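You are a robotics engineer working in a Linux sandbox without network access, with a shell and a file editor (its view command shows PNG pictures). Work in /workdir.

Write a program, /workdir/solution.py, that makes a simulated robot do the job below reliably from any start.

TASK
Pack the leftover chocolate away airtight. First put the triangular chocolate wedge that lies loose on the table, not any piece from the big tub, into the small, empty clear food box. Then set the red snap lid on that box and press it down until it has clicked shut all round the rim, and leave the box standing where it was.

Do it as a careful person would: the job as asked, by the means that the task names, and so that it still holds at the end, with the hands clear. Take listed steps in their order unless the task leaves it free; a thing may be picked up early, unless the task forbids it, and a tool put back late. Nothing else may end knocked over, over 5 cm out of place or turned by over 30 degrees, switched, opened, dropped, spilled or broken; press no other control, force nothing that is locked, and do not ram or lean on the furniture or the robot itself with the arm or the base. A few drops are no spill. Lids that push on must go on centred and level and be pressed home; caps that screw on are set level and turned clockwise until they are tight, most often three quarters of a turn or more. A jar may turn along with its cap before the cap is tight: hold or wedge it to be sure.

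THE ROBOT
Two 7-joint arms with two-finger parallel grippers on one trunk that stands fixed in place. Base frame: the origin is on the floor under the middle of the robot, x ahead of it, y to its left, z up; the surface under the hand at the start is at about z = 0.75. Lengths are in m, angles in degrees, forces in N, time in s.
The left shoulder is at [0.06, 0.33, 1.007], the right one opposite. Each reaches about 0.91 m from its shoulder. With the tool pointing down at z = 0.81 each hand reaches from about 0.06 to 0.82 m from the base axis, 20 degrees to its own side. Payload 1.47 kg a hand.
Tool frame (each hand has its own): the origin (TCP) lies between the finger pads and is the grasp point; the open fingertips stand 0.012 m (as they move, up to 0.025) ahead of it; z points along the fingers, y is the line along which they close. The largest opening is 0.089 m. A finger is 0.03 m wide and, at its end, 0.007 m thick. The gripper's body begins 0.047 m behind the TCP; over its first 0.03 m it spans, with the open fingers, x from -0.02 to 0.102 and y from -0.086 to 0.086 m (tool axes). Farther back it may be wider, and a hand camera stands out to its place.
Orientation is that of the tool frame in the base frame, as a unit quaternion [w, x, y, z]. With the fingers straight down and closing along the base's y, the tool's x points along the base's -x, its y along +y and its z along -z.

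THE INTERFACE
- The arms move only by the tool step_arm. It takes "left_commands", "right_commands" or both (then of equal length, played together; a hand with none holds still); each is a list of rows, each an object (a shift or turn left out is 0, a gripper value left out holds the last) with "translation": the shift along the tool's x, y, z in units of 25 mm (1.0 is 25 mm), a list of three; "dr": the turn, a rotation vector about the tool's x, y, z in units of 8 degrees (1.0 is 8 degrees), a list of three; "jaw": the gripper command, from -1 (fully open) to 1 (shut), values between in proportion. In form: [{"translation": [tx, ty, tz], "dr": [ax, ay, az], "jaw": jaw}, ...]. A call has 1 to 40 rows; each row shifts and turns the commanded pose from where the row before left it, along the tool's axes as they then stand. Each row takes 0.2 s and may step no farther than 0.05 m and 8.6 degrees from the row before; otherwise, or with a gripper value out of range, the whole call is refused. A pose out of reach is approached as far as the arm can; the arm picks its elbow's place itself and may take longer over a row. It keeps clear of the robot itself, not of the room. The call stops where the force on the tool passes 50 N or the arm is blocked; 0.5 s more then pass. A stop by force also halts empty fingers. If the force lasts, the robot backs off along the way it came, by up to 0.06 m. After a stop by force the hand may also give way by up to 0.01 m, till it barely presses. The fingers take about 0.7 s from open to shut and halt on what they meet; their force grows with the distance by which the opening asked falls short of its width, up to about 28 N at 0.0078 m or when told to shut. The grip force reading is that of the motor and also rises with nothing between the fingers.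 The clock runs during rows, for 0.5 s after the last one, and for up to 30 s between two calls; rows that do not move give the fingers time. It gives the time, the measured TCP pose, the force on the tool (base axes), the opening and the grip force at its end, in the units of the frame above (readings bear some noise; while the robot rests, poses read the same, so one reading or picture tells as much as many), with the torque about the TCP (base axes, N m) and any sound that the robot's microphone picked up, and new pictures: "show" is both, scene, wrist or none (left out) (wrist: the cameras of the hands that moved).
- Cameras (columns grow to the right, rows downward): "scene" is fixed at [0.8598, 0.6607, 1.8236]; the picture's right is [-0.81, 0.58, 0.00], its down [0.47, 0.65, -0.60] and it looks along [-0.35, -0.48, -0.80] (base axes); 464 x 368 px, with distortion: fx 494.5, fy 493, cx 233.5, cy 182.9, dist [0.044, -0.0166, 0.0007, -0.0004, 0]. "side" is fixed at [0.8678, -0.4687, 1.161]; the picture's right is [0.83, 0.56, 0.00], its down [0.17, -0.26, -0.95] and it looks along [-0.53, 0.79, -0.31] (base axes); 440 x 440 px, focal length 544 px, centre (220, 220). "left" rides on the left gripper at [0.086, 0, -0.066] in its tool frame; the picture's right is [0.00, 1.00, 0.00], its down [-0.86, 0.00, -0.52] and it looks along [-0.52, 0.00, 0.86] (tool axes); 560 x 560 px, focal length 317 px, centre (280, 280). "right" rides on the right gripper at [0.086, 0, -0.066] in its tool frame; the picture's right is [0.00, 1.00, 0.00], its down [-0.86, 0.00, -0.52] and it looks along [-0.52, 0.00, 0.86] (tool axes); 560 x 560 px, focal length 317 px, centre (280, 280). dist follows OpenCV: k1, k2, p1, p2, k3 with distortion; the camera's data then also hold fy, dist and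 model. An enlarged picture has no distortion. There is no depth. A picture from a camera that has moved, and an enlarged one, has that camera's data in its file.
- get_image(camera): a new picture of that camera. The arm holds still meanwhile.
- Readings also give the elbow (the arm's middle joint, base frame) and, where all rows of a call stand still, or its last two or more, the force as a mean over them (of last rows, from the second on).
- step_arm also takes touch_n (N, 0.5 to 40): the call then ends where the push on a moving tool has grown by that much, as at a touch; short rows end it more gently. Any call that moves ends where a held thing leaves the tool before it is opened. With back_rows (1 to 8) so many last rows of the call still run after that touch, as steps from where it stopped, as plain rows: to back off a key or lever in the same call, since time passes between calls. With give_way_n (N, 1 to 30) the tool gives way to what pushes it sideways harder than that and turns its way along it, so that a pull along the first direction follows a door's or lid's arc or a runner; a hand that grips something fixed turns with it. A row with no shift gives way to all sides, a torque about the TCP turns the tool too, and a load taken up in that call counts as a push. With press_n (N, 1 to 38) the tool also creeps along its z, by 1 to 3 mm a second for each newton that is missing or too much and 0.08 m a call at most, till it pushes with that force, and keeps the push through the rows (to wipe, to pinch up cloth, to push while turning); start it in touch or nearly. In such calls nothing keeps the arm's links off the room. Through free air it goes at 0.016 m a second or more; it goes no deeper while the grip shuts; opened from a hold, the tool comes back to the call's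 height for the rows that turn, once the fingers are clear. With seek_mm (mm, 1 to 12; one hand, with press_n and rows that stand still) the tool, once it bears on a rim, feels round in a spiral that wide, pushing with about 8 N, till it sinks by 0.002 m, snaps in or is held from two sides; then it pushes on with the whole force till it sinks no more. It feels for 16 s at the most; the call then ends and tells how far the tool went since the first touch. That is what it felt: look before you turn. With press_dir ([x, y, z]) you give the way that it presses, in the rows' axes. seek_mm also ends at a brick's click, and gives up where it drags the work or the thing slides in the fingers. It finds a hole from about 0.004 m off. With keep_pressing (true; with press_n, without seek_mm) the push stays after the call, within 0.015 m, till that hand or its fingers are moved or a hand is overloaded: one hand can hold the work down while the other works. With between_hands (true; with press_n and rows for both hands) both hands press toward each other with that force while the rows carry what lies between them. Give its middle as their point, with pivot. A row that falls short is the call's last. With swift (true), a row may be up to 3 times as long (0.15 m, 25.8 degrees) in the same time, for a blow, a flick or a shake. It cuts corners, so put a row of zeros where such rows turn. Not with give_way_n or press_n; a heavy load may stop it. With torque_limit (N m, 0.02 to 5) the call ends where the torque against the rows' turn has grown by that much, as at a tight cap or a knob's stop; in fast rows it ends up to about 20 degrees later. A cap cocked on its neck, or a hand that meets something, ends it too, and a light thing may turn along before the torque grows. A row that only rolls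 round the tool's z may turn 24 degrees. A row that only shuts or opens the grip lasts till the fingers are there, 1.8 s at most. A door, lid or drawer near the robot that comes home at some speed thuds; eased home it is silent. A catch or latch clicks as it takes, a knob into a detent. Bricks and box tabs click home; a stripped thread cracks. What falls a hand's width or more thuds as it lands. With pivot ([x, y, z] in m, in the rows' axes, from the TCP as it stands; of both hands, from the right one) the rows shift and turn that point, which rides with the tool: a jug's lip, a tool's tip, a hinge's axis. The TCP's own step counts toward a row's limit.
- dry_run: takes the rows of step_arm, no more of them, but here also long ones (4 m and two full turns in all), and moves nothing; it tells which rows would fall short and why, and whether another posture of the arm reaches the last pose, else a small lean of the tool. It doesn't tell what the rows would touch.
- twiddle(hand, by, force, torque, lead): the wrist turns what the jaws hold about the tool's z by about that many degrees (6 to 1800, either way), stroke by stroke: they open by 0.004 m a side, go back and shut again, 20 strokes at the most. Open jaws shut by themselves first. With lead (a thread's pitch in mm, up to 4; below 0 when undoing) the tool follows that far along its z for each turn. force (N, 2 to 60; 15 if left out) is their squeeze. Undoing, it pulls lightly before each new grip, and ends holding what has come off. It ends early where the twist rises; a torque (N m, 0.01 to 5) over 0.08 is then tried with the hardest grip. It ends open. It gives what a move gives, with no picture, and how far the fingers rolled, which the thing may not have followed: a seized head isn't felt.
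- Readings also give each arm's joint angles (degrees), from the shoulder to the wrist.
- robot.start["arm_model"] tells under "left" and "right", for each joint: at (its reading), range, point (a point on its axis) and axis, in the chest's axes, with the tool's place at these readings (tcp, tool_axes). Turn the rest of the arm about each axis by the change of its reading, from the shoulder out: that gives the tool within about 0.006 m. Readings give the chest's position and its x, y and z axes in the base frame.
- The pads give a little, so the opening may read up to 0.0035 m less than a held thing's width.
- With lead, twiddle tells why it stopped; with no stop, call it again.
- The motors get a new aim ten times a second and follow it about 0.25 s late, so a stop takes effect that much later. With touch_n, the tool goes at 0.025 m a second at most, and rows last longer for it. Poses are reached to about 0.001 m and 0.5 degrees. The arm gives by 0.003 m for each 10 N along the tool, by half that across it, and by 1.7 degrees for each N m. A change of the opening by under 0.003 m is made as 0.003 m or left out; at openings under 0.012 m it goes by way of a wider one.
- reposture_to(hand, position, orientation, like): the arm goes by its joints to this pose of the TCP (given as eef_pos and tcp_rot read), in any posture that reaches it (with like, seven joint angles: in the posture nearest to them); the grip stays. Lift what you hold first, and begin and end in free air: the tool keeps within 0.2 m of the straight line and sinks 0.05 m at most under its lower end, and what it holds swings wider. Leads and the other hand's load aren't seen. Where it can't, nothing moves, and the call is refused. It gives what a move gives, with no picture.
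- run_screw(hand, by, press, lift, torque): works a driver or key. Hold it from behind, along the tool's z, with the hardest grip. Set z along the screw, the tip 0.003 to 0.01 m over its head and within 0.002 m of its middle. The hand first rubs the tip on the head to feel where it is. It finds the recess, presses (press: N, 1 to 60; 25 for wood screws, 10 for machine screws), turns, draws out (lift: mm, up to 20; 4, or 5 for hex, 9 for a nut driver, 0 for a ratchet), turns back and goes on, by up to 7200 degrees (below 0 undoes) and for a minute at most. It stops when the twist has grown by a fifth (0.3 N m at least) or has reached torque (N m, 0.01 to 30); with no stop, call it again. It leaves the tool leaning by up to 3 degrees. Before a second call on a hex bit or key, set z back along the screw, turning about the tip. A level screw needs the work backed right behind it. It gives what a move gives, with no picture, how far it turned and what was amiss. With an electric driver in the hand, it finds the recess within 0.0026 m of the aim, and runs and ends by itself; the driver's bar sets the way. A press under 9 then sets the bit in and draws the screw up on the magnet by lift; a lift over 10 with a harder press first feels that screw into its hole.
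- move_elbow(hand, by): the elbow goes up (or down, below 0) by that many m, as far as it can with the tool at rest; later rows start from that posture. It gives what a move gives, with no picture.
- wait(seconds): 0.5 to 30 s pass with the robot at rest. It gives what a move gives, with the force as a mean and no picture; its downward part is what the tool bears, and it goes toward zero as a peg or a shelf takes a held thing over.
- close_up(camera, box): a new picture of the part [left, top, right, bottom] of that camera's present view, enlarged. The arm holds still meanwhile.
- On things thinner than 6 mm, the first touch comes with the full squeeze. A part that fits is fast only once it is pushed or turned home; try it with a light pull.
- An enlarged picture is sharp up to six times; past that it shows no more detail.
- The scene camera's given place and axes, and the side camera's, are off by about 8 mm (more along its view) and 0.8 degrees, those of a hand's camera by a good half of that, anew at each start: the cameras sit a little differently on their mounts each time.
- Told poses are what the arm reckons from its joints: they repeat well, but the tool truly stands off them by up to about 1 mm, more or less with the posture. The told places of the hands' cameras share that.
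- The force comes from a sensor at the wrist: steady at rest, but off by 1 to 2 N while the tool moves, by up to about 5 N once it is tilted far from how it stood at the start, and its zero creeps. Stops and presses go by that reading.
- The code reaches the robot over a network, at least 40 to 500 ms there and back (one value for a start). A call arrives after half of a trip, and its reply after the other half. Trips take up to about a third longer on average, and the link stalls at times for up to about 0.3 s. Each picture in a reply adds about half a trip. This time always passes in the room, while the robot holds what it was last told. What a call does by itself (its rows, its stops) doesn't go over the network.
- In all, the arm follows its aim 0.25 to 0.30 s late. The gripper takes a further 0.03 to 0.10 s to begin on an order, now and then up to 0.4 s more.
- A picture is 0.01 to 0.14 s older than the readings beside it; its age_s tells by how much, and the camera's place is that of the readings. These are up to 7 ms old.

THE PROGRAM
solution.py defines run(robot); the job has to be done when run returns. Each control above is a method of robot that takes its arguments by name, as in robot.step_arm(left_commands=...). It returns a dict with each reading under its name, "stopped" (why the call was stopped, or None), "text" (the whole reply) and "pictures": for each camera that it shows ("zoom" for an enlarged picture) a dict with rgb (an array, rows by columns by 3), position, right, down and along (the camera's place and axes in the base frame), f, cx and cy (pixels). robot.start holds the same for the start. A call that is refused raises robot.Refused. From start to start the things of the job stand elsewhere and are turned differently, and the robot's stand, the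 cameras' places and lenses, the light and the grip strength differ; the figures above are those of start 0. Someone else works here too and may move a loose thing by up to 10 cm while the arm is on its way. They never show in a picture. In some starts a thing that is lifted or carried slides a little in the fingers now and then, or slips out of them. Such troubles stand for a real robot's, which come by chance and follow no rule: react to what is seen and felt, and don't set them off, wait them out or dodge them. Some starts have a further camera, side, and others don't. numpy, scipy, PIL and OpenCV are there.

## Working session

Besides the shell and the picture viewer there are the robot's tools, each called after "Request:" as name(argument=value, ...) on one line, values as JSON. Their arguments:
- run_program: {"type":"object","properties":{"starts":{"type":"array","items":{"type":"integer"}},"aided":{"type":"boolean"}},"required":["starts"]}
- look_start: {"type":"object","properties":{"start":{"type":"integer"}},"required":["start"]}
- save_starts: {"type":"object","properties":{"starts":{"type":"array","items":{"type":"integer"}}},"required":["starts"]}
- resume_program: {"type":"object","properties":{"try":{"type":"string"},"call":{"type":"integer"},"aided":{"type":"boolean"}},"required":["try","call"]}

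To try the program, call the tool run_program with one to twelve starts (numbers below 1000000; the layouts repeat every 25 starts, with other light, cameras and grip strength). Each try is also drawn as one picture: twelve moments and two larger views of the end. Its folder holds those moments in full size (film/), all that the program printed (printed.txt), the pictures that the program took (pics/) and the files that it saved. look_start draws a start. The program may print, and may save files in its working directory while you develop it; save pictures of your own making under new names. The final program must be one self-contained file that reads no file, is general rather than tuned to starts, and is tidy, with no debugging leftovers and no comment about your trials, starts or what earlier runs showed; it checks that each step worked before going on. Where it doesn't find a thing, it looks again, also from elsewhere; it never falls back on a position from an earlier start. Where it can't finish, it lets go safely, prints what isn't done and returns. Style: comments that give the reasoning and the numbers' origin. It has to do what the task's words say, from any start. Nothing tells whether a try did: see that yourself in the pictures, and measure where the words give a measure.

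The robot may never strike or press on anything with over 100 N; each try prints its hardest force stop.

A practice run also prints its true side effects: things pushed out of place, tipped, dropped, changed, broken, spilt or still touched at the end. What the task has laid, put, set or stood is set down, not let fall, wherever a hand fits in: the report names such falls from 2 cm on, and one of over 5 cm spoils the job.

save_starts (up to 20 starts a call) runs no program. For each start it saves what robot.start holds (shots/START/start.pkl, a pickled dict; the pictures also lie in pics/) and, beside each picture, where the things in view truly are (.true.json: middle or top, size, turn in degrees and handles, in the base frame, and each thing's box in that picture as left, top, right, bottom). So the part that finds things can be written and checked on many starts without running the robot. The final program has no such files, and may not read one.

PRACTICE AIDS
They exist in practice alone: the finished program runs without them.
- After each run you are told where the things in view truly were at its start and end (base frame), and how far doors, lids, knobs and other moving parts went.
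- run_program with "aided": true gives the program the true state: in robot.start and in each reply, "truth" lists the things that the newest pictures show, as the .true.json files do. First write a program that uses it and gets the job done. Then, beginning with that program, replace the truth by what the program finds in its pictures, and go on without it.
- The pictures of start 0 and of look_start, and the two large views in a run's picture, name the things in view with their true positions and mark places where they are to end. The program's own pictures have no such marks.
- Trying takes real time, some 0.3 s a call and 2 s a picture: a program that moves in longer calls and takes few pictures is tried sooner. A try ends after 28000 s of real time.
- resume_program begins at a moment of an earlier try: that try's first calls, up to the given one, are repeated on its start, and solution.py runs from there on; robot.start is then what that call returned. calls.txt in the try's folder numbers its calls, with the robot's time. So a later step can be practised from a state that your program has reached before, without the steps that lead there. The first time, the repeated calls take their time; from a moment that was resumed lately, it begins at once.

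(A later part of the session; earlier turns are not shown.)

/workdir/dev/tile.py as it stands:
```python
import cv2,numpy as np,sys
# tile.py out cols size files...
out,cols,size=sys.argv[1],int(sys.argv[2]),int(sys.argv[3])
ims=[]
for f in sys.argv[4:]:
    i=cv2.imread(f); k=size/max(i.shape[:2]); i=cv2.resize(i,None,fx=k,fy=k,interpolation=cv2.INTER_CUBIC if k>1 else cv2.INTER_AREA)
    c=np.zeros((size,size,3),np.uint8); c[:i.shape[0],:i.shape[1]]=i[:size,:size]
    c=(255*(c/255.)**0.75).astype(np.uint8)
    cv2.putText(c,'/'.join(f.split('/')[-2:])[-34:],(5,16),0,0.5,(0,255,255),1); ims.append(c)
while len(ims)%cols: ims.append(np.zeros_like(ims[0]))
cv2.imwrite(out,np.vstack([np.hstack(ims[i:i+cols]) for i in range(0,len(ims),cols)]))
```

Request:
run_program(starts=[16,11,12,13,14,15,17,18], aided=true)

```text
start 16: the program ran to its end; ended at 262 s after 127 calls; force stops 0; side effects: none; picture: runs/044_start16/film.png
truly, at the start (base frame, m): chocolate wedge middle [0.765, 0.42, 0.761], turned -65.0 degrees; food box middle [0.667, 0.127, 0.78], turned -163.0 degrees; lid middle [0.65, -0.102, 0.768], turned -90.0 degrees
truly, at the end (base frame, m): chocolate wedge middle [0.663, 0.116, 0.765], turned -89.0 degrees; food box middle [0.67, 0.125, 0.78], turned -164.0 degrees
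truly, parts that move: gas knob turns from 0 (shut) to 170 (open) degrees: 0 at the start, 0 to 0 on the way, 0 at the end
   TRUTH t=114.2 lid [0.652, -0.101, 0.771] -89.0 -> [0.664, -0.097, 0.772] -82.0 tilt 9
  SETBACK t=115.8 v13 the grip on the lid is wrong
   TRUTH t=146.2 lid [0.668, -0.096, 0.768] -81.0 -> [0.705, -0.058, 0.768] -65.0 tilt 0
   FELL rel [0.018 0.188] z 0.768 yaw -82 tilt 0 box [0.667, 0.127] -163.0
Done: the wedge is in the box and the lid has clicked shut.
end t=261.5 pictures 28 lid [0.67, 0.125, 0.809] 16.0

start 11: the program ran to its end; ended at 178 s after 82 calls; force stops 0; side effects: food box/cap is still touched; picture: runs/044_start11/film.png
truly, at the start (base frame, m): chocolate wedge middle [0.506, 0.294, 0.761], turned -120.0 degrees; food box middle [0.655, 0.255, 0.78], turned 50.0 degrees; lid middle [0.641, -0.15, 0.768], turned -90.0 degrees
truly, at the end (base frame, m): chocolate wedge middle [0.654, 0.243, 0.765], turned -54.0 degrees; food box middle [0.654, 0.256, 0.78], turned 51.0 degrees; lid middle [0.344, 0.462, 1.004], turned -179.0 degrees
truly, parts that move: gas knob turns from 0 (shut) to 170 (open) degrees: 0 at the start, 0 to 0 on the way, 0 at the end; cartridge lever slides from 0 (shut) to 34 (open) mm: 34 at the start, 34 to 34 on the way, 34 at the end; cartridge cover turns from 0 (shut) to 100 (open) degrees: -0 at the start, -0 to -0 on the way, -0 at the end; kitchen scale tare button slides from 0 (shut) to 2 (open) mm: -0 at the start, -0 to -0 on the way, -0 at the end
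   FELL rel [ 0.013 -0.071] z 0.79 yaw 7 tilt 43 box [0.655, 0.255] 50.0
  SETBACK t=153.8 v19 the lid has shifted too far in the fingers
  SETBACK t=157.9 v19 the left hand fell short
  SETBACK t=160.0 v19 the left hand fell short
  SETBACK t=162.2 v19 the left hand fell short
  SETBACK t=164.3 v19 the left hand fell short
  SETBACK t=166.3 v19 the left hand fell short
  SETBACK t=168.5 v19 the left hand fell short
  SETBACK t=170.6 v19 the left hand fell short
Not done: the wedge is in the box, but the lid is not snapped shut on it.
end t=178.3 pictures 19 lid [0.344, 0.462, 1.004] -179.0

start 12: the program ran to its end; ended at 219 s after 100 calls; force stops 0; side effects: none; picture: runs/044_start12/film.png
truly, at the start (base frame, m): chocolate wedge middle [0.603, 0.267, 0.761], turned -103.0 degrees; food box middle [0.451, 0.043, 0.78], turned 92.0 degrees; lid middle [0.55, -0.14, 0.768], turned -90.0 degrees
truly, at the end (base frame, m): chocolate wedge middle [0.458, 0.037, 0.765], turned -13.0 degrees; food box middle [0.452, 0.045, 0.78], turned 92.0 degrees; kitchen scale tare button middle [0.689, -0.545, 0.769], slid to -0.0 (shut 0.0, open 0.002)
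truly, parts that move: kitchen scale tare button slides from 0 (shut) to 2 (open) mm: -0 at the start, -0 to -0 on the way, -0 at the end; gas knob turns from 0 (shut) to 170 (open) degrees: 0 at the start, 0 to 0 on the way, 0 at the end; cartridge lever slides from 0 (shut) to 34 (open) mm: 34 at the start, 34 to 34 on the way, 34 at the end; cartridge cover turns from 0 (shut) to 100 (open) degrees: -0 at the start, -0 to -0 on the way, -0 at the end
Done: the wedge is in the box and the lid has clicked shut.
end t=218.8 pictures 23 lid [0.452, 0.045, 0.809] -88.0

start 13: the program ran to its end; ended at 241 s after 125 calls; force stops 0; side effects: none; picture: runs/044_start13/film.png
truly, at the start (base frame, m): chocolate wedge middle [0.448, 0.032, 0.761], turned -97.0 degrees; food box middle [0.46, 0.285, 0.78], turned 11.0 degrees; lid middle [0.55, -0.129, 0.768], turned -90.0 degrees
truly, at the end (base frame, m): chocolate wedge middle [0.457, 0.276, 0.765], turned -95.0 degrees; food box middle [0.463, 0.285, 0.78], turned 11.0 degrees; lid middle [0.463, 0.285, 0.809], turned 11.0 degrees
   FELL rel [ 0.009 -0.413] z 0.768 yaw 83 tilt 0 box [0.46, 0.285] 11.0
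   FELL rel [ 0.007 -0.413] z 0.768 yaw 83 tilt 0 box [0.46, 0.285] 11.0
Done: the wedge is in the box and the lid has clicked shut.
end t=241.2 pictures 28 lid [0.463, 0.285, 0.809] 11.0

start 14: the program ran to its end; ended at 300 s after 156 calls; force stops 0; side effects: none; picture: runs/044_start14/film.png
truly, at the start (base frame, m): chocolate wedge middle [0.631, 0.071, 0.761], turned -144.0 degrees; food box middle [0.491, 0.033, 0.78], turned -104.0 degrees; lid middle [0.532, -0.2, 0.768], turned -90.0 degrees
truly, at the end (base frame, m): chocolate wedge middle [0.489, 0.041, 0.765], turned 151.0 degrees; food box middle [0.492, 0.032, 0.78], turned -103.0 degrees
truly, parts that move: cartridge lever slides from 0 (shut) to 34 (open) mm: 34 at the start, 34 to 34 on the way, 34 at the end
   FELL rel [0.217 0.097] z 0.768 yaw 15 tilt 0 box [0.491, 0.033] -104.0
   FELL rel [0.179 0.1  ] z 0.768 yaw 3 tilt 0 box [0.491, 0.033] -104.0
   FELL rel [-0.004 -0.017] z 0.821 yaw -2 tilt 15 box [0.491, 0.033] -104.0
Done: the wedge is in the box and the lid has clicked shut.
end t=299.9 pictures 37 lid [0.492, 0.032, 0.809] -103.0

start 15: the program ran to its end; ended at 200 s after 96 calls; force stops 0; side effects: none; picture: runs/044_start15/film.png
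truly, at the start (base frame, m): chocolate wedge middle [0.551, 0.316, 0.761], turned -168.0 degrees; food box middle [0.532, 0.214, 0.78], turned -176.0 degrees; lid middle [0.6, -0.037, 0.768], turned -90.0 degrees
truly, at the end (base frame, m): chocolate wedge middle [0.521, 0.214, 0.765], turned 116.0 degrees; food box middle [0.535, 0.213, 0.78], turned -176.0 degrees; lid middle [0.535, 0.213, 0.809], turned 4.0 degrees
truly, parts that move: gas knob turns from 0 (shut) to 170 (open) degrees: 0 at the start, 0 to 0 on the way, 0 at the end
Done: the wedge is in the box and the lid has clicked shut.
end t=200.1 pictures 21 lid [0.535, 0.213, 0.809] 4.0

start 17: the program ran to its end; ended at 198 s after 93 calls; force stops 0; side effects: none; picture: runs/044_start17/film.png
truly, at the start (base frame, m): chocolate wedge middle [0.656, 0.554, 0.761], turned -143.0 degrees; food box middle [0.624, 0.203, 0.78], turned -168.0 degrees; lid middle [0.6, -0.023, 0.768], turned -90.0 degrees
truly, at the end (base frame, m): chocolate wedge middle [0.618, 0.194, 0.765], turned -104.0 degrees; food box middle [0.627, 0.203, 0.78], turned -169.0 degrees
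truly, parts that move: gas knob turns from 0 (shut) to 170 (open) degrees: 0 at the start, 0 to 0 on the way, 0 at the end; cartridge lever slides from 0 (shut) to 34 (open) mm: 34 at the start, 34 to 34 on the way, 34 at the end; cartridge cover turns from 0 (shut) to 100 (open) degrees: -0 at the start, -0 to -0 on the way, -0 at the end
Done: the wedge is in the box and the lid has clicked shut.
end t=197.4 pictures 20 lid [0.627, 0.203, 0.809] 11.0

start 18: the program ran to its end; ended at 204 s after 93 calls; force stops 0; side effects: none; picture: runs/044_start18/film.png
truly, at the start (base frame, m): chocolate wedge middle [0.556, -0.022, 0.761], turned 44.0 degrees; food box middle [0.677, 0.092, 0.78], turned 100.0 degrees; lid middle [0.537, -0.2, 0.768], turned -90.0 degrees
truly, at the end (base frame, m): chocolate wedge middle [0.689, 0.084, 0.765], turned -5.0 degrees; food box middle [0.68, 0.091, 0.78], turned 100.0 degrees
truly, parts that move: cartridge lever slides from 0 (shut) to 34 (open) mm: 34 at the start, 34 to 34 on the way, 34 at the end; gas knob turns from 0 (shut) to 170 (open) degrees: 0 at the start, 0 to 0 on the way, 0 at the end
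Done: the wedge is in the box and the lid has clicked shut.
end t=204.2 pictures 20 lid [0.68, 0.091, 0.809] -79.0
```

```bash
cd /workdir; sed -n '/FELL/,$p' runs/044_start11/log.txt | cut -c1-165 | head -34; echo; grep -B12 "SETBACK.*grip" runs/044_start16/log.txt | cut -c1-165;  python dev/tile.py view/a.png 4 380 runs/044_start11/o1[6-9].jpg
```

```text
   FELL rel [ 0.013 -0.071] z 0.79 yaw 7 tilt 43 box [0.655, 0.255] 50.0
take t=128.4 left lid
 plan left cost 7.0 tool tilt 29 at [-0.007  0.053  0.047] relay False
     mv 4 d [ 71.  -37.   19.8] off [0.1 0.5 0.2] [-0.17  0.22  0.28]  at [0.6698 0.2252 0.9823] w 0.0 t 132.4
 v16 locate lid seen 1.00 sup 0.99 col 1.00 at [0.7074 0.2254 0.7766] yaw 57.3 tilt 43.7 err [-0.1 -0.6 -0.2] 0.3 truetilt 43
 plan left cost 7.0 tool tilt 29 at [-0.007  0.053  0.047] relay False
     mv 2 d [-0.1  0.1  0. ] off [0.  0.6 0.2] [-0.2   0.09 -0.2 ]  at [0.6697 0.2253 0.9823] w 0.0281 t 135.7
     mv 16 d [ 34.1 -22.  -93.9] off [-0.2  0.2  0.8] [ 0.11 -0.11 -0.18]  at [0.7038 0.2033 0.8884] w 0.0281 t 139.8
 v17 confirm lid seen 0.87 sup 1.00 col 1.00 at [0.7071 0.2246 0.7767] yaw 57.0 tilt 44.4 err [-0.2 -1.4 -0.2] -0.0 truetilt 43 
     mv 10 d [ -3.9  13.8 -34.8] off [-0.  -0.8  0.6] [ 0.12 -0.23  0.36]  at [0.6999 0.2171 0.8536] w 0.0281 t 143.1
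  feel False t=143.1 z 0.8536 short -0.2 F [-0.7, -0.4, 0.2] w 0.0281
     mv 9 d [-1.5  5.7 -8. ] off [-0.3  0.4  0.1] [-0.03  0.09 -0.14]  at [0.6984 0.2228 0.8456] w 0.0281 t 145.8
  feel False t=145.8 z 0.8456 short -0.5 F [-0.7, -0.5, 0.0] w 0.0281
     mv 2 d [ 0.1 -0.1  1.2] off [-0.4  0.7  0.4] [-0.04  0.07 -0.04]  at [0.6985 0.2227 0.8468] w 0.0281 t 147.1
 v18 confirm lid seen 0.77 sup 0.98 col 0.99 at [0.707  0.2244 0.7761] yaw 57.1 tilt 44.0 err [-0.4 -1.5 -0.7] 0.1 truetilt 43 
     mv 10 d [-0.1  0.  -0.2] off [-0.5  0.7  0.2] [-0.03  0.09 -0.14]  at [0.6984 0.2227 0.8466] w 0.0137 t 150.6
   TRUTH t=150.6 lid [0.718, 0.219, 0.79] -123.0 -> [0.665, 0.245, 0.832] -130.0 tilt 14
     mv 11 d [-72.2  45.2  25.7] off [-1.2  0.1  0.6] [0.05 0.13 0.04]  at [0.6262 0.2679 0.8723] w 0.0137 t 153.8
 v19 look_past lid seen 0.57 sup 0.35 col 0.46 at [0.668  0.2403 0.8307] yaw 50.9 tilt 19.2 err [-1.4 -0.5 16. ] 0.9 truetilt 14 
 v19 look_past lid seen 0.57 sup 0.31 col 0.45 at [0.666  0.2407 0.8328] yaw 50.7 tilt 13.8 err [-2.2 -1.2 18.6] 0.7 truetilt 14 
  SETBACK t=153.8 v19 the lid has shifted too far in the fingers
set_down t=153.8 left
     mv 11 d [ 54.9 -34.   30.9] off [-27.5  17.5 -14.1] [-10.25 -13.06  -1.66]  at [0.6811 0.2339 0.9032] w 0.0137 t 156.8
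     mv 4 d [ 0.3 -0.1  0.1] off [-56.5  35.6 -18.9] [-20.65 -26.3   -3.35]  at [0.6814 0.2338 0.9033] w 0.0137 t 157.9
  SETBACK t=157.9 v19 the left hand fell short
set_down t=157.9 left
     mv 4 d [0. 0. 0.] off [-86.   52.9 -13.8] [-31.05 -39.54  -5.03]  at [0.6814 0.2338 0.9033] w 0.0137 t 159.0
     mv 4 d [0. 0. 0.] off [-113.6   67.4    0.9] [-41.44 -52.78  -6.72]  at [0.6814 0.2338 0.9033] w 0.0137 t 160.0
  SETBACK t=160.0 v19 the left hand fell short
set_down t=160.0 left
     mv 4 d [ 0.  -0.1  0. ] off [-137.2   77.7   23.9] [-51.84 -66.02  -8.41]  at [0.6814 0.2337 0.9033] w 0.0137 t 161.1
     mv 4 d [0. 0. 0.] off [-154.9   82.7   53. ] [-62.24 -79.26 -10.1 ]  at [0.6814 0.2337 0.9033] w 0.0137 t 162.2
  SETBACK t=162.2 v19 the left hand fell short
set_down t=162.2 left

 v12 confirm lid seen 0.88 sup 1.00 col 1.00 at [ 0.6497 -0.1022  0.7502] yaw 90.6 tilt 1.2 err [-0.1 -0.5  0.5] 0.6 truetilt 0 
     mv 10 d [  2.4  -1.6 -38.3] off [-1.8  0.8 -0.6] [-0.26 -0.09 -0.23]  at [ 0.609  -0.1037  0.8055] w 0.0284 t 103.5
  feel False t=103.5 z 0.8055 short -0.6 F [-0.2, -0.1, 0.2] w 0.0284
     mv 13 d [-0.8 -0.9 -7.4] off [-1.7 -0.5  4.4] [-0.49  0.05 -0.49] STOP at [ 0.6082 -0.1046  0.7981] w 0.0284 t 106.4
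     mv 6 d [0.6 1.  0.1] off [ 0.6 -0.2  5.1] [-0.15  0.05 -0.25] STOP at [ 0.6088 -0.1036  0.7982] w 0.0284 t 107.9
     mv 6 d [-0.7 -0.2 -0.2] off [-0.1 -0.4  4.9] [ 0.26 -0.19  0.23] STOP at [ 0.6081 -0.1038  0.798 ] w 0.0284 t 109.4
  feel True t=109.4 z 0.7980 short 4.9 F [-0.4, -0.3, 1.0] w 0.0284
     mv 2 d [ 0.  -0.1  1.3] off [-0.  -0.1  0.3] [ 0.16  0.   -0.  ]  at [ 0.6081 -0.1039  0.7993] w 0.0284 t 110.6
 v13 confirm lid seen 0.69 sup 1.00 col 0.97 at [ 0.651  -0.1028  0.7487] yaw 90.6 tilt 1.4 err [ 0.7 -1.1 -1. ] 0.6 truetilt 0 
     mv 10 d [ 0.  -0.1  0.5] off [-0.  -0.2  0.8] [ 0.  0. -0.] STOP at [ 0.6081 -0.104   0.7998] w 0.0 t 114.2
   TRUTH t=114.2 lid [0.652, -0.101, 0.771] -89.0 -> [0.664, -0.097, 0.772] -82.0 tilt 9
     mv 2 d [0. 0. 0.] off [0. 0. 0.] [-0. -0.  0.]  at [ 0.6081 -0.104   0.7998] w 0.028 t 115.8
  SETBACK t=115.8 v13 the grip on the lid is wrong
```

View /workdir/view/a.png

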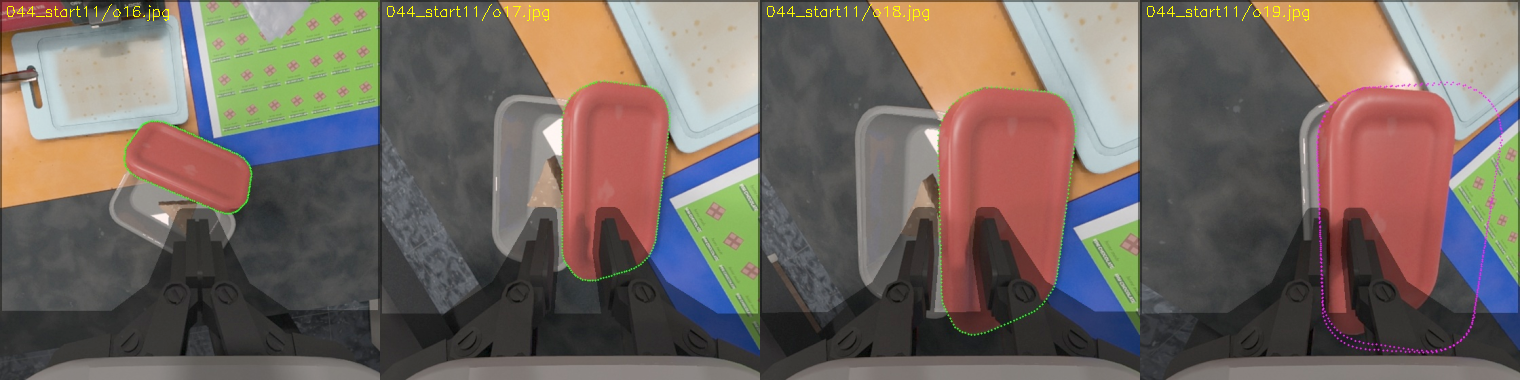

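```bash
cd /workdir; wc -l src/*.py dev/*.py; cat src/1_base.py
```

```text
   270 src/1_base.py
   271 src/2_sight.py
   218 src/3_hand.py
   217 src/4_plan.py
   368 src/5_job.py
    17 dev/col.py
    17 dev/crop.py
   162 dev/debug.py
    29 dev/e1.py
     8 dev/e10.py
    23 dev/e11.py
     6 dev/e12.py
    20 dev/e13.py
    20 dev/e14.py
    19 dev/e15.py
    14 dev/e16.py
     7 dev/e17.py
    19 dev/e18.py
    20 dev/e2.py
     7 dev/e20.py
    29 dev/e21.py
    23 dev/e3.py
    30 dev/e4.py
    44 dev/e5.py
    22 dev/e6.py
    13 dev/e7.py
    11 dev/e8.py
    16 dev/e9.py
     8 dev/ed.py
    11 dev/eng.py
    10 dev/eng2.py
    12 dev/fm.py
    11 dev/ld.py
   147 dev/lib.py
    10 dev/mont.py
    18 dev/mont2.py
    72 dev/shape.py
    58 dev/shape2.py
    15 dev/shape3.py
     6 dev/st.py
     8 dev/summ.py
    12 dev/t1.py
    14 dev/tflip.py
    11 dev/tile.py
     8 dev/tl.py
    34 dev/tlean.py
    21 dev/tp.py
    26 dev/tv.py
    32 dev/wfit.py
  2464 total
"""Put the loose chocolate wedge into the small clear box, then snap the red lid shut on it.

The three things are found by fitting their outlines to pictures from the hand cameras.  The lid's
skirt has only half a millimetre of play on the box, while a hand camera sits several millimetres
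off its told place, so each hand first calibrates its camera on a thing of known shape.  Every step
is checked by sight or touch; one that did not work is begun again from a fresh look.

Poses are 4 x 4 matrices in the base frame; lengths are in m, angles in degrees, forces in N.
"""
import itertools
from collections import namedtuple

import cv2
import numpy as np
from numpy.linalg import inv, norm
from scipy.ndimage import gaussian_filter1d
from scipy.spatial.transform import Rotation


class Setback(Exception):
    """A step did not go as planned and has to be begun again."""


class Slip(Setback):
    """A thing has left the fingers, at about this pose."""

    def __init__(self, thing, pose):
        super().__init__(f"the {thing.name} slipped out of the fingers")
        self.thing, self.pose = thing, pose


# ---------------------------------------------------------------------------------------- geometry

def frame(position, axes):
    pose = np.eye(4)
    pose[:3, :3], pose[:3, 3] = axes, position
    return pose


def shift(x=0.0, y=0.0, z=0.0):
    return frame([x, y, z], np.eye(3))


def turn(x=0.0, y=0.0, z=0.0):
    return frame([0, 0, 0], Rotation.from_rotvec([x, y, z], degrees=True).as_matrix())


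def nudge(six):
    """The pose for a small shift and rotation vector."""
    return shift(*six[:3]) @ turn(*six[3:])


def carried(pose, points):
    return np.asarray(points) @ pose[:3, :3].T + pose[:3, 3]


def turn_of(pose):
    return Rotation.from_matrix(pose[:3, :3]).as_rotvec(degrees=True)


def bearing(vector):
    return np.degrees(np.arctan2(vector[1], vector[0]))


def slant(pose):
    """How far the pose's z axis is off the upward vertical."""
    return np.degrees(np.arccos(np.clip(pose[2, 2], -1, 1)))


def apart(a, b):
    """The level distance between two poses."""
    return norm(a[:2, 3] - b[:2, 3])


def rounded_loop(length, width, radius, z):
    """Points round a rectangle with round corners; length and width are half sizes."""
    angles = np.radians([corner + step for corner in range(0, 360, 90) for step in np.linspace(0, 90, 13)])
    signs = np.repeat([(1, 1), (-1, 1), (-1, -1), (1, -1)], 13, axis=0)
    points = signs * [length - radius, width - radius] + radius * np.c_[np.cos(angles), np.sin(angles)]
    return np.c_[points, np.full(len(points), z)]


def block(xs, ys, zs):
    return np.array(list(itertools.product(xs, ys, zs)))


# --------------------------------------------------------------------------------------- the robot

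TABLE = 0.75                          # height of the table top, from the robot's description
DOWN = np.diag([-1.0, 1, -1, 1])      # the tool with its fingers straight down
FULL_OPENING = 0.089
# The hand camera in the tool frame, as described: its columns are the picture's right, down and view.
CAMERA = shift(0.086, 0, -0.066) @ turn(y=-31.2) @ turn(z=90)
# Things are framed 8 degrees above the picture's middle, where the fingers do not hide them.
GAZE = 23.0
# Standard deviations (shift, rotation) of a hand camera's true place: as mounted, after calibration,
# and from one arm posture to the next.
MOUNTED = np.array([0.005, 0.005, 0.010, 0.5, 0.5, 0.5])
CALIBRATED = np.array([0.0002, 0.0002, 0.0003, 0.03, 0.03, 0.03])
POSTURE = np.array([0.0003, 0.0003, 0.0003, 0.05, 0.05, 0.05])
# Points on the gripper's body, as described, and on the wrist behind it.
PALM = block(np.linspace(-0.02, 0.102, 5), np.linspace(-0.086, 0.086, 7), (-0.047, -0.06))
WRIST = block((-0.045, 0, 0.045), (-0.045, 0, 0.045), (-0.1, -0.14, -0.18, -0.22))


def fingertip(opening):
    """How far the fingertips stand ahead of the TCP: they swing on an arc (gauged on the table top)."""
    return np.interp(opening, [0, 0.015, 0.03, 0.05, 0.07, 0.089],
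                     [0.0243, 0.0253, 0.0252, 0.0230, 0.0187, 0.0123])


def finger_corners(opening):
    """The fingers as convex parts in the tool frame: 0.03 wide, and thickening from tip to knuckle."""
    tip, inner = fingertip(opening), opening / 2
    levels = [block((-0.016, 0.016), (inner, inner + thick), [tip - back])
              for back, thick in ((0, 0.008), (0.02, 0.012), (0.047, 0.018), (0.062, 0.034))]
    return [np.vstack(pair) * [1, side, 1] for side in (1, -1) for pair in zip(levels, levels[1:])]


# -------------------------------------------------------------------------------------- the things
# Each thing's frame has its origin in the middle of its footprint.  The sizes were measured by fitting
# these very shapes to enlarged pictures taken from several sides and distances.

RIM = 0.061                           # height of the box
RIM_SIZE = (0.0810, 0.0451, 0.0263)   # half length, half width and corner radius of its rim
LID_SIZE = (0.0847, 0.0489, 0.0301)   # the same of the lid
SKIRT_FOOT = 0.010                    # the lid stands on a tab at each end; its skirt begins this high
LID_TOP = 0.027                       # top of the lid's raised border
PANEL = 0.0233                        # top of the sunken panel within the border
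WEDGE_CORNERS = np.array([(-0.0137, 0.0363), (-0.0184, -0.0302), (0.0323, -0.0062)])   # its lower face
WEDGE_TAPER = 0.91                    # the upper face is this much smaller
WEDGE_THICKNESS = 0.023
# How far a fit may take a thing from its first guess (standard deviations along and about its axes).
STANDING = np.array([0.02, 0.02, 0.0001, 0.01, 0.01, 10])
FREE = np.array([0.02, 0.02, 0.01, 5, 5, 10])


def band(size, low, high, top):
    """An upright band with a shoulder of 1.4 mm at its top, as both the rim and the lid have."""
    return np.vstack([rounded_loop(*size, low), rounded_loop(*size, high),
                      rounded_loop(*(np.array(size) - 0.0014), top)])


def between(value, low, high, soft):
    return np.clip(np.minimum(value - low, high - value) / soft + 0.5, 0, 1)


def tints(rgb):
    """Red over green and green over blue, as shares of the brightness."""
    total = rgb.sum(-1) + 10
    return (rgb[..., 0] - rgb[..., 1]) / total, (rgb[..., 1] - rgb[..., 2]) / total


def falling(profiles):
    """How fast a level falls, per pixel, along profiles that are sampled every half pixel."""
    return -2 * gaussian_filter1d(profiles, 1.5, axis=1, order=1)


class Thing:
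    """What the eye needs to know of a thing.

    parts: its convex parts.  level: a measure of colour that falls at its outline.  colour: how well
    a colour suits it, from 0 to 1.  rests, yaws, tile: the poses tried in a search, and the patch
    over which its silhouette keeps its shape.  roughness: how closely its edge follows the model."""
    rests, yaws, tile, roughness, freedom = [np.eye(4)], range(0, 180, 4), 0.3, 0.00025, STANDING

    def step(self, fall):
        """How strong an edge is, given the fall of the level across it."""
        return fall[..., 0]

    def edge(self, profiles):
        return self.step(falling(self.level(profiles)))

    def suits(self, near, deep):
        """Whether the colours 2.5 and 9 mm within the outline are right."""
        return self.colour(deep)


class Box(Thing):
    """Clear plastic: its 5 mm wide rim shows as a whitish band on any dark or coloured ground."""
    name, size, top = "box", RIM_SIZE, RIM
    parts = [band(RIM_SIZE, 0.0576, 0.0596, RIM)]

    def level(self, rgb):
        return rgb.min(-1, keepdims=True)

    def colour(self, rgb):
        red, yellow = tints(rgb)
        return between(red, -0.2, 0.16, 0.06) * between(yellow, -0.35, 0.14, 0.06)

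    def suits(self, near, deep):
        return self.colour(near) * (near.min(-1) > 1.03 * deep.min(-1))


class Lid(Thing):
    """Pure red: green and blue are equally low, unlike in the orange table top."""
    name, size, top, freedom = "lid", LID_SIZE, LID_TOP, FREE
    parts = [band(LID_SIZE, 0.0104, 0.0248, LID_TOP)] + [
        block((end * 0.082, end * 0.0846), (-0.025, 0.025), (0, 0.02)) for end in (1, -1)]
    rests = [np.eye(4), shift(z=LID_TOP) @ turn(x=180)]

    def level(self, rgb):
        return rgb[..., :1] - rgb[..., 1:2] - np.abs(rgb[..., 1:2] - rgb[..., 2:])

    def edge(self, profiles):
        """An edge with more red beyond it is only a step from light to shade."""
        return super().edge(profiles) * (1 - 0.9 * np.roll(self.colour(profiles), -5, axis=1))

    def colour(self, rgb):
        red, yellow = tints(rgb)
        return between(red, 0.16, 1, 0.08) * between(yellow, -0.06, 0.09, 0.04)


def wedge_sides():
    """For each flank of the wedge: its outward normal, its distance from the middle, the far corner."""
    for i in range(3):
        first, second, far = np.roll(WEDGE_CORNERS, -i, axis=0)
        along = (second - first) / norm(second - first)
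        outward = np.array([along[1], -along[0]])
        yield outward, first @ outward, far


class Wedge(Thing):
    """Tan on its faces and brown on its broken flanks, which are uneven by a millimetre."""
    name, top = "wedge", WEDGE_THICKNESS
    parts = [np.r_[np.c_[WEDGE_CORNERS, np.zeros(3)], np.c_[WEDGE_TAPER * WEDGE_CORNERS, np.full(3, top)]]]
    # It lies on a face; after a fall it may lie on the other face or stand on a flank.
    rests = [np.eye(4), shift(z=WEDGE_THICKNESS) @ turn(x=180)] + [
        shift(z=distance) @ turn(y=90) @ turn(z=-bearing(outward)) @ shift(z=-WEDGE_THICKNESS / 2)
        for outward, distance, _ in wedge_sides()]
    yaws, tile, roughness = range(0, 360, 8), 0.06, 0.0008

    def level(self, rgb):
        """Hue counts for more than brightness, which differs between its own faces."""
        return np.stack([300 * tint for tint in tints(rgb)] + [5 * np.sqrt(rgb.sum(-1))], axis=-1)

    def step(self, fall):
        """The ground may be lighter or darker, so any step in colour counts."""
        return norm(fall, axis=-1)

    def edge(self, profiles):
        tan = self.colour(profiles)
        return super().edge(profiles) * np.roll(tan, 4, axis=1) * (2.5 - 1.8 * np.roll(tan, -4, axis=1))

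    def colour(self, rgb):
        red, yellow = tints(rgb)
        return between(red, 0.04, 0.24, 0.04) * between(yellow, 0.02, 0.15, 0.04)


BOX, LID, WEDGE = Box(), Lid(), Wedge()


def foot(thing, place):
    """The height of the thing's lowest point."""
    return carried(place, np.vstack(thing.parts))[:, 2].min()


def lifted(thing, place, height):
    """The thing's pose straight over `place`, with its foot at that height."""
    return shift(z=height - foot(thing, place)) @ place


def gap_to(thing, pose, points):
    """The least level distance of those points that are low enough to meet the box or the lid."""
    local = carried(inv(pose), points)
    length, width, radius = thing.size
    beyond = np.abs(local[local[:, 2] < thing.top + 0.004, :2]) - [length - radius, width - radius]
    return np.min(norm(np.maximum(beyond, 0), axis=1) - radius, initial=1.0)
```

```bash
cd /workdir; cat src/2_sight.py
```

```text
# ------------------------------------------------------------------------------------------ seeing

ROAM = 0.13   # someone may move a thing by 0.1 m, and a dropped thing slides a little
# The ways in which a lid may lie on the box or lean on it: turns about its length and its width.
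LEANS = [(roll, 0) for roll in (0, 40, -40, 90, -90, 140, -140, 180)] + [(0, 20), (0, -20)]

Sighting = namedtuple("Sighting", "pose seen support colour mount")


class Eye:
    """What is known of one hand's camera: its offset from the told place, and its colour cast."""

    def __init__(self):
        self.mount, self.doubt, self.gain = np.eye(4), MOUNTED, None

    def balanced(self, rgb):
        """The picture in true colours; the nearly grey parts of the first picture give the cast."""
        rgb = rgb.astype(np.float32)
        if self.gain is None:
            pixels = rgb.reshape(-1, 3)
            brightest = pixels.max(1)
            grey = pixels[(np.ptp(pixels, axis=1) < 0.35 * brightest) & (brightest > 20) & (brightest < 240)]
            cast = np.median(grey / grey.mean(1, keepdims=True), axis=0) if len(grey) else np.ones(3)
            self.gain = (1 / cast).astype(np.float32)
        return rgb * self.gain


class View:
    """One picture from a hand's camera, with a mask of what the hand itself does not hide."""

    def __init__(self, eye, picture, tool, opening):
        self.eye, self.rgb = eye, eye.balanced(picture["rgb"])
        axes = Rotation.from_matrix(np.c_[picture["right"], picture["down"], picture["along"]])
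        self.told = frame(picture["position"], axes.as_matrix())
        self.focal, self.centre = picture["f"], np.array([picture["cx"], picture["cy"]]) - 0.5
        self.free = np.zeros(self.rgb.shape[:2], np.uint8)
        self.free[3:-3, 3:-3] = 1
        # Beyond x = 0.04 the gripper's body is the camera itself.
        self.hide(finger_corners(opening) + [np.minimum(PALM, [0.04, 1, 1])], tool, 0.002 + eye.doubt[0])

    @property
    def camera(self):
        return self.told @ self.eye.mount

    def pixels(self, local):
        """Where points in the camera's frame show."""
        return self.centre + self.focal * local[..., :2] / np.maximum(local[..., 2:], 0.005)

    def project(self, points):
        return self.pixels(carried(inv(self.camera), points))

    def hide(self, parts, pose, margin):
        """Mask convex parts that are in the way; the margin is sized for things 0.1 m from the lens."""
        for part in parts:
            hull = cv2.convexHull(np.round(self.project(carried(pose, part))).astype(np.int32))
            cv2.fillConvexPoly(self.free, hull, 0)
            cv2.polylines(self.free, [hull], True, 0, int(2 * margin * self.focal / 0.1) + 1)

    def sample(self, pixels):
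        """The colours at a table of pixels, and which of them are in free view."""
        where = pixels.astype(np.float32)
        return (cv2.remap(self.rgb, where, None, cv2.INTER_LINEAR, borderMode=cv2.BORDER_REPLICATE),
                cv2.remap(self.free, where, None, cv2.INTER_NEAREST) > 0)


def outline(parts, flatten, spacing):
    """Evenly spaced points on the silhouette of some convex parts under the projection `flatten`,
    with the silhouette's outward normals."""
    hulls, points, normals = [], [], []
    for part in parts:
        flat = flatten(part)
        order = cv2.convexHull(flat.astype(np.float32), returnPoints=False).ravel()
        corners, ring = flat[order], part[np.r_[order, order[0]]]
        sides = np.roll(corners, -1, axis=0) - corners
        outward = sides[:, ::-1] * [1, -1] / np.maximum(norm(sides, axis=1, keepdims=True), 1e-12)
        run = np.r_[0, np.cumsum(norm(np.diff(ring, axis=0), axis=1))]
        marks = np.arange(spacing / 2, run[-1], spacing)
        points.append(np.column_stack([np.interp(marks, run, column) for column in ring.T]))
        normals.append(outward[np.searchsorted(run, marks) - 1])
        hulls.append((outward, (outward * corners).sum(1)))
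    for i, j in itertools.permutations(range(len(hulls)), 2):
        uncovered = (flatten(points[i]) @ hulls[j][0].T > hulls[j][1]).any(1)
        points[i], normals[i] = points[i][uncovered], normals[i][uncovered]
    return np.vstack(points), np.vstack(normals)


def match_edges(view, thing, relative, reach, least=2.5):
    """Seek the thing's edge across its expected outline, `reach` m but `least` pixels to either side.

    Gives, for the outline's points in free view: the point, its normal, the pixel of the best edge,
    whether there is an edge at all; and the share of the outline that is in view."""
    points, normals = outline(thing.parts, lambda part: view.pixels(carried(relative, part)), 0.003)
    local = carried(relative, points)
    pixels, scale = view.pixels(local), view.focal / np.maximum(local[:, 2], 0.02)
    limits = np.maximum(reach * scale, least)
    steps = np.arange(-np.ceil(limits.max()) - 3, np.ceil(limits.max()) + 3.1, 0.5)
    lines = pixels[:, None] + steps[:, None] * normals[:, None]
    # Three parallel profiles even out the grain.
    samples = [view.sample(lines + side * normals[:, None, ::-1] * [1, -1]) for side in (-1.5, 0, 1.5)]
    strength, free = thing.edge(sum(colours for colours, _ in samples) / 3), samples[1][1]
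    # Of two like edges the nearer is the likelier.
    nearness = np.maximum(1 - (steps / limits[:, None]) ** 2, 0) ** 0.5
    best = np.clip(np.argmax(strength * nearness * free, axis=1), 1, len(steps) - 2)
    before, peak, after = (strength[np.arange(len(best)), best + k] for k in (-1, 0, 1))
    vertex = np.clip((before - after) / np.minimum(before - 2 * peak + after, -1e-6), -2, 2) / 4
    found = pixels + (steps[best] + vertex)[:, None] * normals
    real = (peak > 2) & (peak > 0.9 * np.maximum(before, after)) & (np.abs(steps[best]) < limits)
    seen = free[:, len(steps) // 2]
    return points[seen], normals[seen], found[seen], real[seen], seen.mean()


def fit(views, thing, guess, freedom, reach=0.005):
    """Move the thing from `guess` till its outline lies on the edges in all views (of one camera).

    Gauss-Newton on the thing's pose, the camera's mount and a small error of each arm posture, each
    held by its own standard deviation.  The search narrows from `reach` to a millimetre, and edges
    that do not agree with the rest lose their weight."""
    eye = views[0].eye
    # The wedge is too small and too rough to tell anything about the mount.
    spread = np.concatenate([freedom, CALIBRATED if thing is WEDGE else eye.doubt] + [POSTURE] * len(views))
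    state = np.zeros(len(spread))

    def relative(i):
        camera = views[i].camera @ nudge(state[6:12] + state[12 + 6 * i:18 + 6 * i])
        return inv(camera) @ guess @ nudge(state[:6])

    def misses(i, points, normals, found):
        """How far (m) each point lies outside its edge, and the direction in which that grows."""
        local = carried(relative(i), points)
        miss = ((views[i].pixels(local) - found) * normals).sum(1) * local[:, 2] / views[i].focal
        return miss, np.c_[normals, -(normals * local[:, :2]).sum(1) / local[:, 2]], local

    for span in np.r_[reach, np.geomspace(reach, 4 * thing.roughness, 5)]:
        matches = [match_edges(view, thing, relative(i), span) for i, view in enumerate(views)]
        for _ in range(3):
            stiffness, pull = np.diag(spread ** -2.0), -state / spread ** 2
            for i, (points, normals, found, real, _) in enumerate(matches):
                miss, way, local = misses(i, points, normals, found)
                own_way = way @ relative(i)[:3, :3]
                slope = np.zeros((len(miss), len(state)))
                slope[:, :6] = np.c_[own_way, np.radians(np.cross(points, own_way))]
                slope[:, 6:12] = slope[:, 12 + 6 * i:18 + 6 * i] = -np.c_[way, np.radians(np.cross(local, way))]
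                weight = real / ((span / 3) ** 2 + miss ** 2)
                stiffness += slope.T @ (slope * weight[:, None])
                pull -= slope.T @ (weight * miss)
            state += np.linalg.solve(stiffness, pull)

    seen, support, colour = [], [], []
    for i, view in enumerate(views):
        # Sought widely enough that a random pattern would seldom offer an edge just in the right place.
        points, normals, found, real, share = match_edges(view, thing, relative(i), 0.004, 5)
        miss, _, local = misses(i, points, normals, found)
        pixel = local[:, 2] / view.focal
        close = np.abs(miss) < np.maximum(2.5 * thing.roughness, pixel)
        inward = np.multiply.outer([0.0025, 0.009], normals / pixel[:, None])
        seen.append(share)
        support.append((real & close).mean() if share else 0)
        colour.append(thing.suits(*view.sample(view.pixels(local) - inward)[0]).mean() if share else 0)
    return Sighting(guess @ nudge(state[:6]), min(seen), min(support), min(colour),
                    eye.mount @ nudge(state[6:12]))


def convincing(sighting, seen=0.6):
    """Enough of the outline is in view, most of that lies on edges, and the colour within is right."""
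    return sighting.seen >= seen and sighting.support >= 0.65 and sighting.colour >= 0.6


def candidates(view, thing, rests, floor, middle, radius):
    """The likeliest places for a thing that rests at height `floor`, within `radius` of `middle`.

    The picture is laid onto the level of the thing's top, where the thing has its true size.  There
    its silhouette is slid, in all turns, over maps of the edges of each direction and of its colour.
    The silhouette changes with the line of sight, so it is worked out anew for each tile."""
    cell, border, level, lens = 0.002, 55, floor + thing.top, view.camera[:3, 3]
    count = int(radius / cell)
    ticks = np.arange(-count - border, count + border + 1) * cell
    xs, ys = np.meshgrid(middle[0] + ticks, middle[1] + ticks, indexing="ij")
    fine = view.project(np.dstack([cv2.resize(grid, None, fx=2, fy=2) for grid in (xs, ys)]
                                  + [np.full((2 * len(ticks),) * 2, level)]))
    colours, free = view.sample(fine)
    colours = cv2.resize(colours, xs.shape, interpolation=cv2.INTER_AREA)
    free = cv2.erode(free[::2, ::2].astype(np.uint8), np.ones((3, 3))) > 0
    levels = thing.level(colours)
    fall_x, fall_y = (-cv2.Sobel(levels, cv2.CV_32F, *order).reshape(levels.shape) / 8 for order in ((0, 1), (1, 0)))
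    maps = []
    for angle in np.radians(np.arange(0, 360, 15)):
        across = thing.step(fall_x * np.cos(angle) + fall_y * np.sin(angle))
        lengthwise = norm(fall_y * np.cos(angle) - fall_x * np.sin(angle), axis=-1)
        edge = np.maximum(across - 2 * lengthwise, 0)
        edge = edge / (edge + 4)
        maps.append(np.where(free, (edge + cv2.dilate(edge, np.ones((3, 3)))) / 2, 0.2).astype(np.float32))
    coloured = thing.colour(colours) * free
    maps.append(np.where(free, coloured, 0.3).astype(np.float32))

    best, side = [], int(thing.tile / cell)
    starts = range(border, len(ticks) - border, side)
    for i, j in itertools.product(starts, starts):
        rows, columns = (min(side, len(ticks) - border - start) for start in (i, j))
        if coloured[i:i + rows, j:j + columns].sum() * cell ** 2 < 0.0001:
            continue
        centre = np.array([xs[i + rows // 2, 0], ys[0, j + columns // 2]])
        for rest, yaw in itertools.product(rests, thing.yaws):
            pose = shift(*centre, floor) @ turn(z=yaw) @ rest

            def flatten(part):
                rays = carried(pose, part) - lens
                return (lens[:2] + rays[:, :2] * (level - lens[2]) / rays[:, 2:] - centre) / cell

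            points, normals = outline(thing.parts, flatten, 0.006)
            marks = flatten(points)
            if np.abs(marks).max() >= border - 1:
                continue
            kinds = np.round(bearing(normals.T) / 15).astype(int) % 24

            def mean_over(offsets, layers):
                return sum(maps[layer][i + a:i + a + rows, j + b:j + b + columns]
                           for (a, b), layer in zip(np.round(offsets).astype(int), layers)) / len(offsets)

            inside = (marks[::3] + marks.mean(0)) / 2
            score = mean_over(marks, kinds) * mean_over(inside, itertools.repeat(-1))
            a, b = np.unravel_index(score.argmax(), score.shape)
            best.append((score[a, b], shift(xs[i + a, 0] - centre[0], ys[0, j + b] - centre[1]) @ pose))
    chosen = []
    for _, pose in sorted(best, key=lambda entry: -entry[0]):
        if all(apart(pose, other) > 0.02 or norm(turn_of(inv(other) @ pose)) > 25 for other in chosen):
            chosen.append(pose)
            if len(chosen) == 3 + 2 * len(rests):
                break
    return chosen


def red_patches(view, middle, radius):
    """Poses for a lid that may lie at any height or lean on the box, from the red patches in the picture.

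    A patch's length tells how far off it is; its slope is tried in several ways and left to a wide fit."""
    red = cv2.morphologyEx((LID.colour(view.rgb) > 0.5) * view.free, cv2.MORPH_OPEN, np.ones((3, 3)))
    for contour in cv2.findContours(red, cv2.RETR_EXTERNAL, cv2.CHAIN_APPROX_NONE)[0]:
        lens, pixels = view.camera[:3, 3], contour[:, 0]
        rays = np.c_[(pixels - view.centre) / view.focal, np.ones(len(pixels))] @ view.camera[:3, :3].T
        flat = lens[:2] + rays[:, :2] * (TABLE + LID_TOP - lens[2]) / np.minimum(rays[:, 2:], -0.1)
        centre, sides, angle = cv2.minAreaRect(flat.astype(np.float32))
        scale = 2 * LID_SIZE[0] / max(*sides, 0.01)
        if 0.6 < scale < 1.2 and norm(np.subtract(centre, middle[:2])) < radius + 0.03:
            top = shift(*lens + scale * (np.r_[centre, TABLE + LID_TOP] - lens))
            for roll, pitch in LEANS:
                guess = top @ turn(z=angle + 90 * np.argmax(sides)) @ turn(roll, pitch) @ shift(z=-0.02)
                yield fit([view], LID, guess, 3 * FREE, 0.02).pose


def best_fit(view, thing, guesses, seen):
    """The best convincing sighting that any of the guesses leads to, or None."""
    # Until the camera is calibrated, things may look a few per cent too large or too small.
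    sightings = [fit([view], thing, guess, thing.freedom, 0.005 + view.eye.doubt[2] / 2) for guess in guesses]
    return max((s for s in sightings if convincing(s, seen)), key=lambda s: s.support * s.seen ** 0.5, default=None)


def locate(view, thing, middle, radius, floor=TABLE, fallen=False, seen=0.6):
    """Search for the thing within `radius` of `middle`."""
    guesses = candidates(view, thing, thing.rests if fallen else thing.rests[:1], floor, middle, radius)
    if thing is LID:
        guesses += red_patches(view, middle, radius)
    return best_fit(view, thing, guesses, seen)


def follow(view, thing, place):
    """Find a mostly hidden thing again that was last seen at `place`.

    The fit is begun from all round that place, since a single one may stick at a stronger edge nearby."""
    steps = (0, 0.006, -0.006)
    return (best_fit(view, thing, [place @ shift(x, y) for x in steps for y in steps], 0.2)
            or locate(view, thing, place[:2, 3], ROAM, seen=0.25))
```

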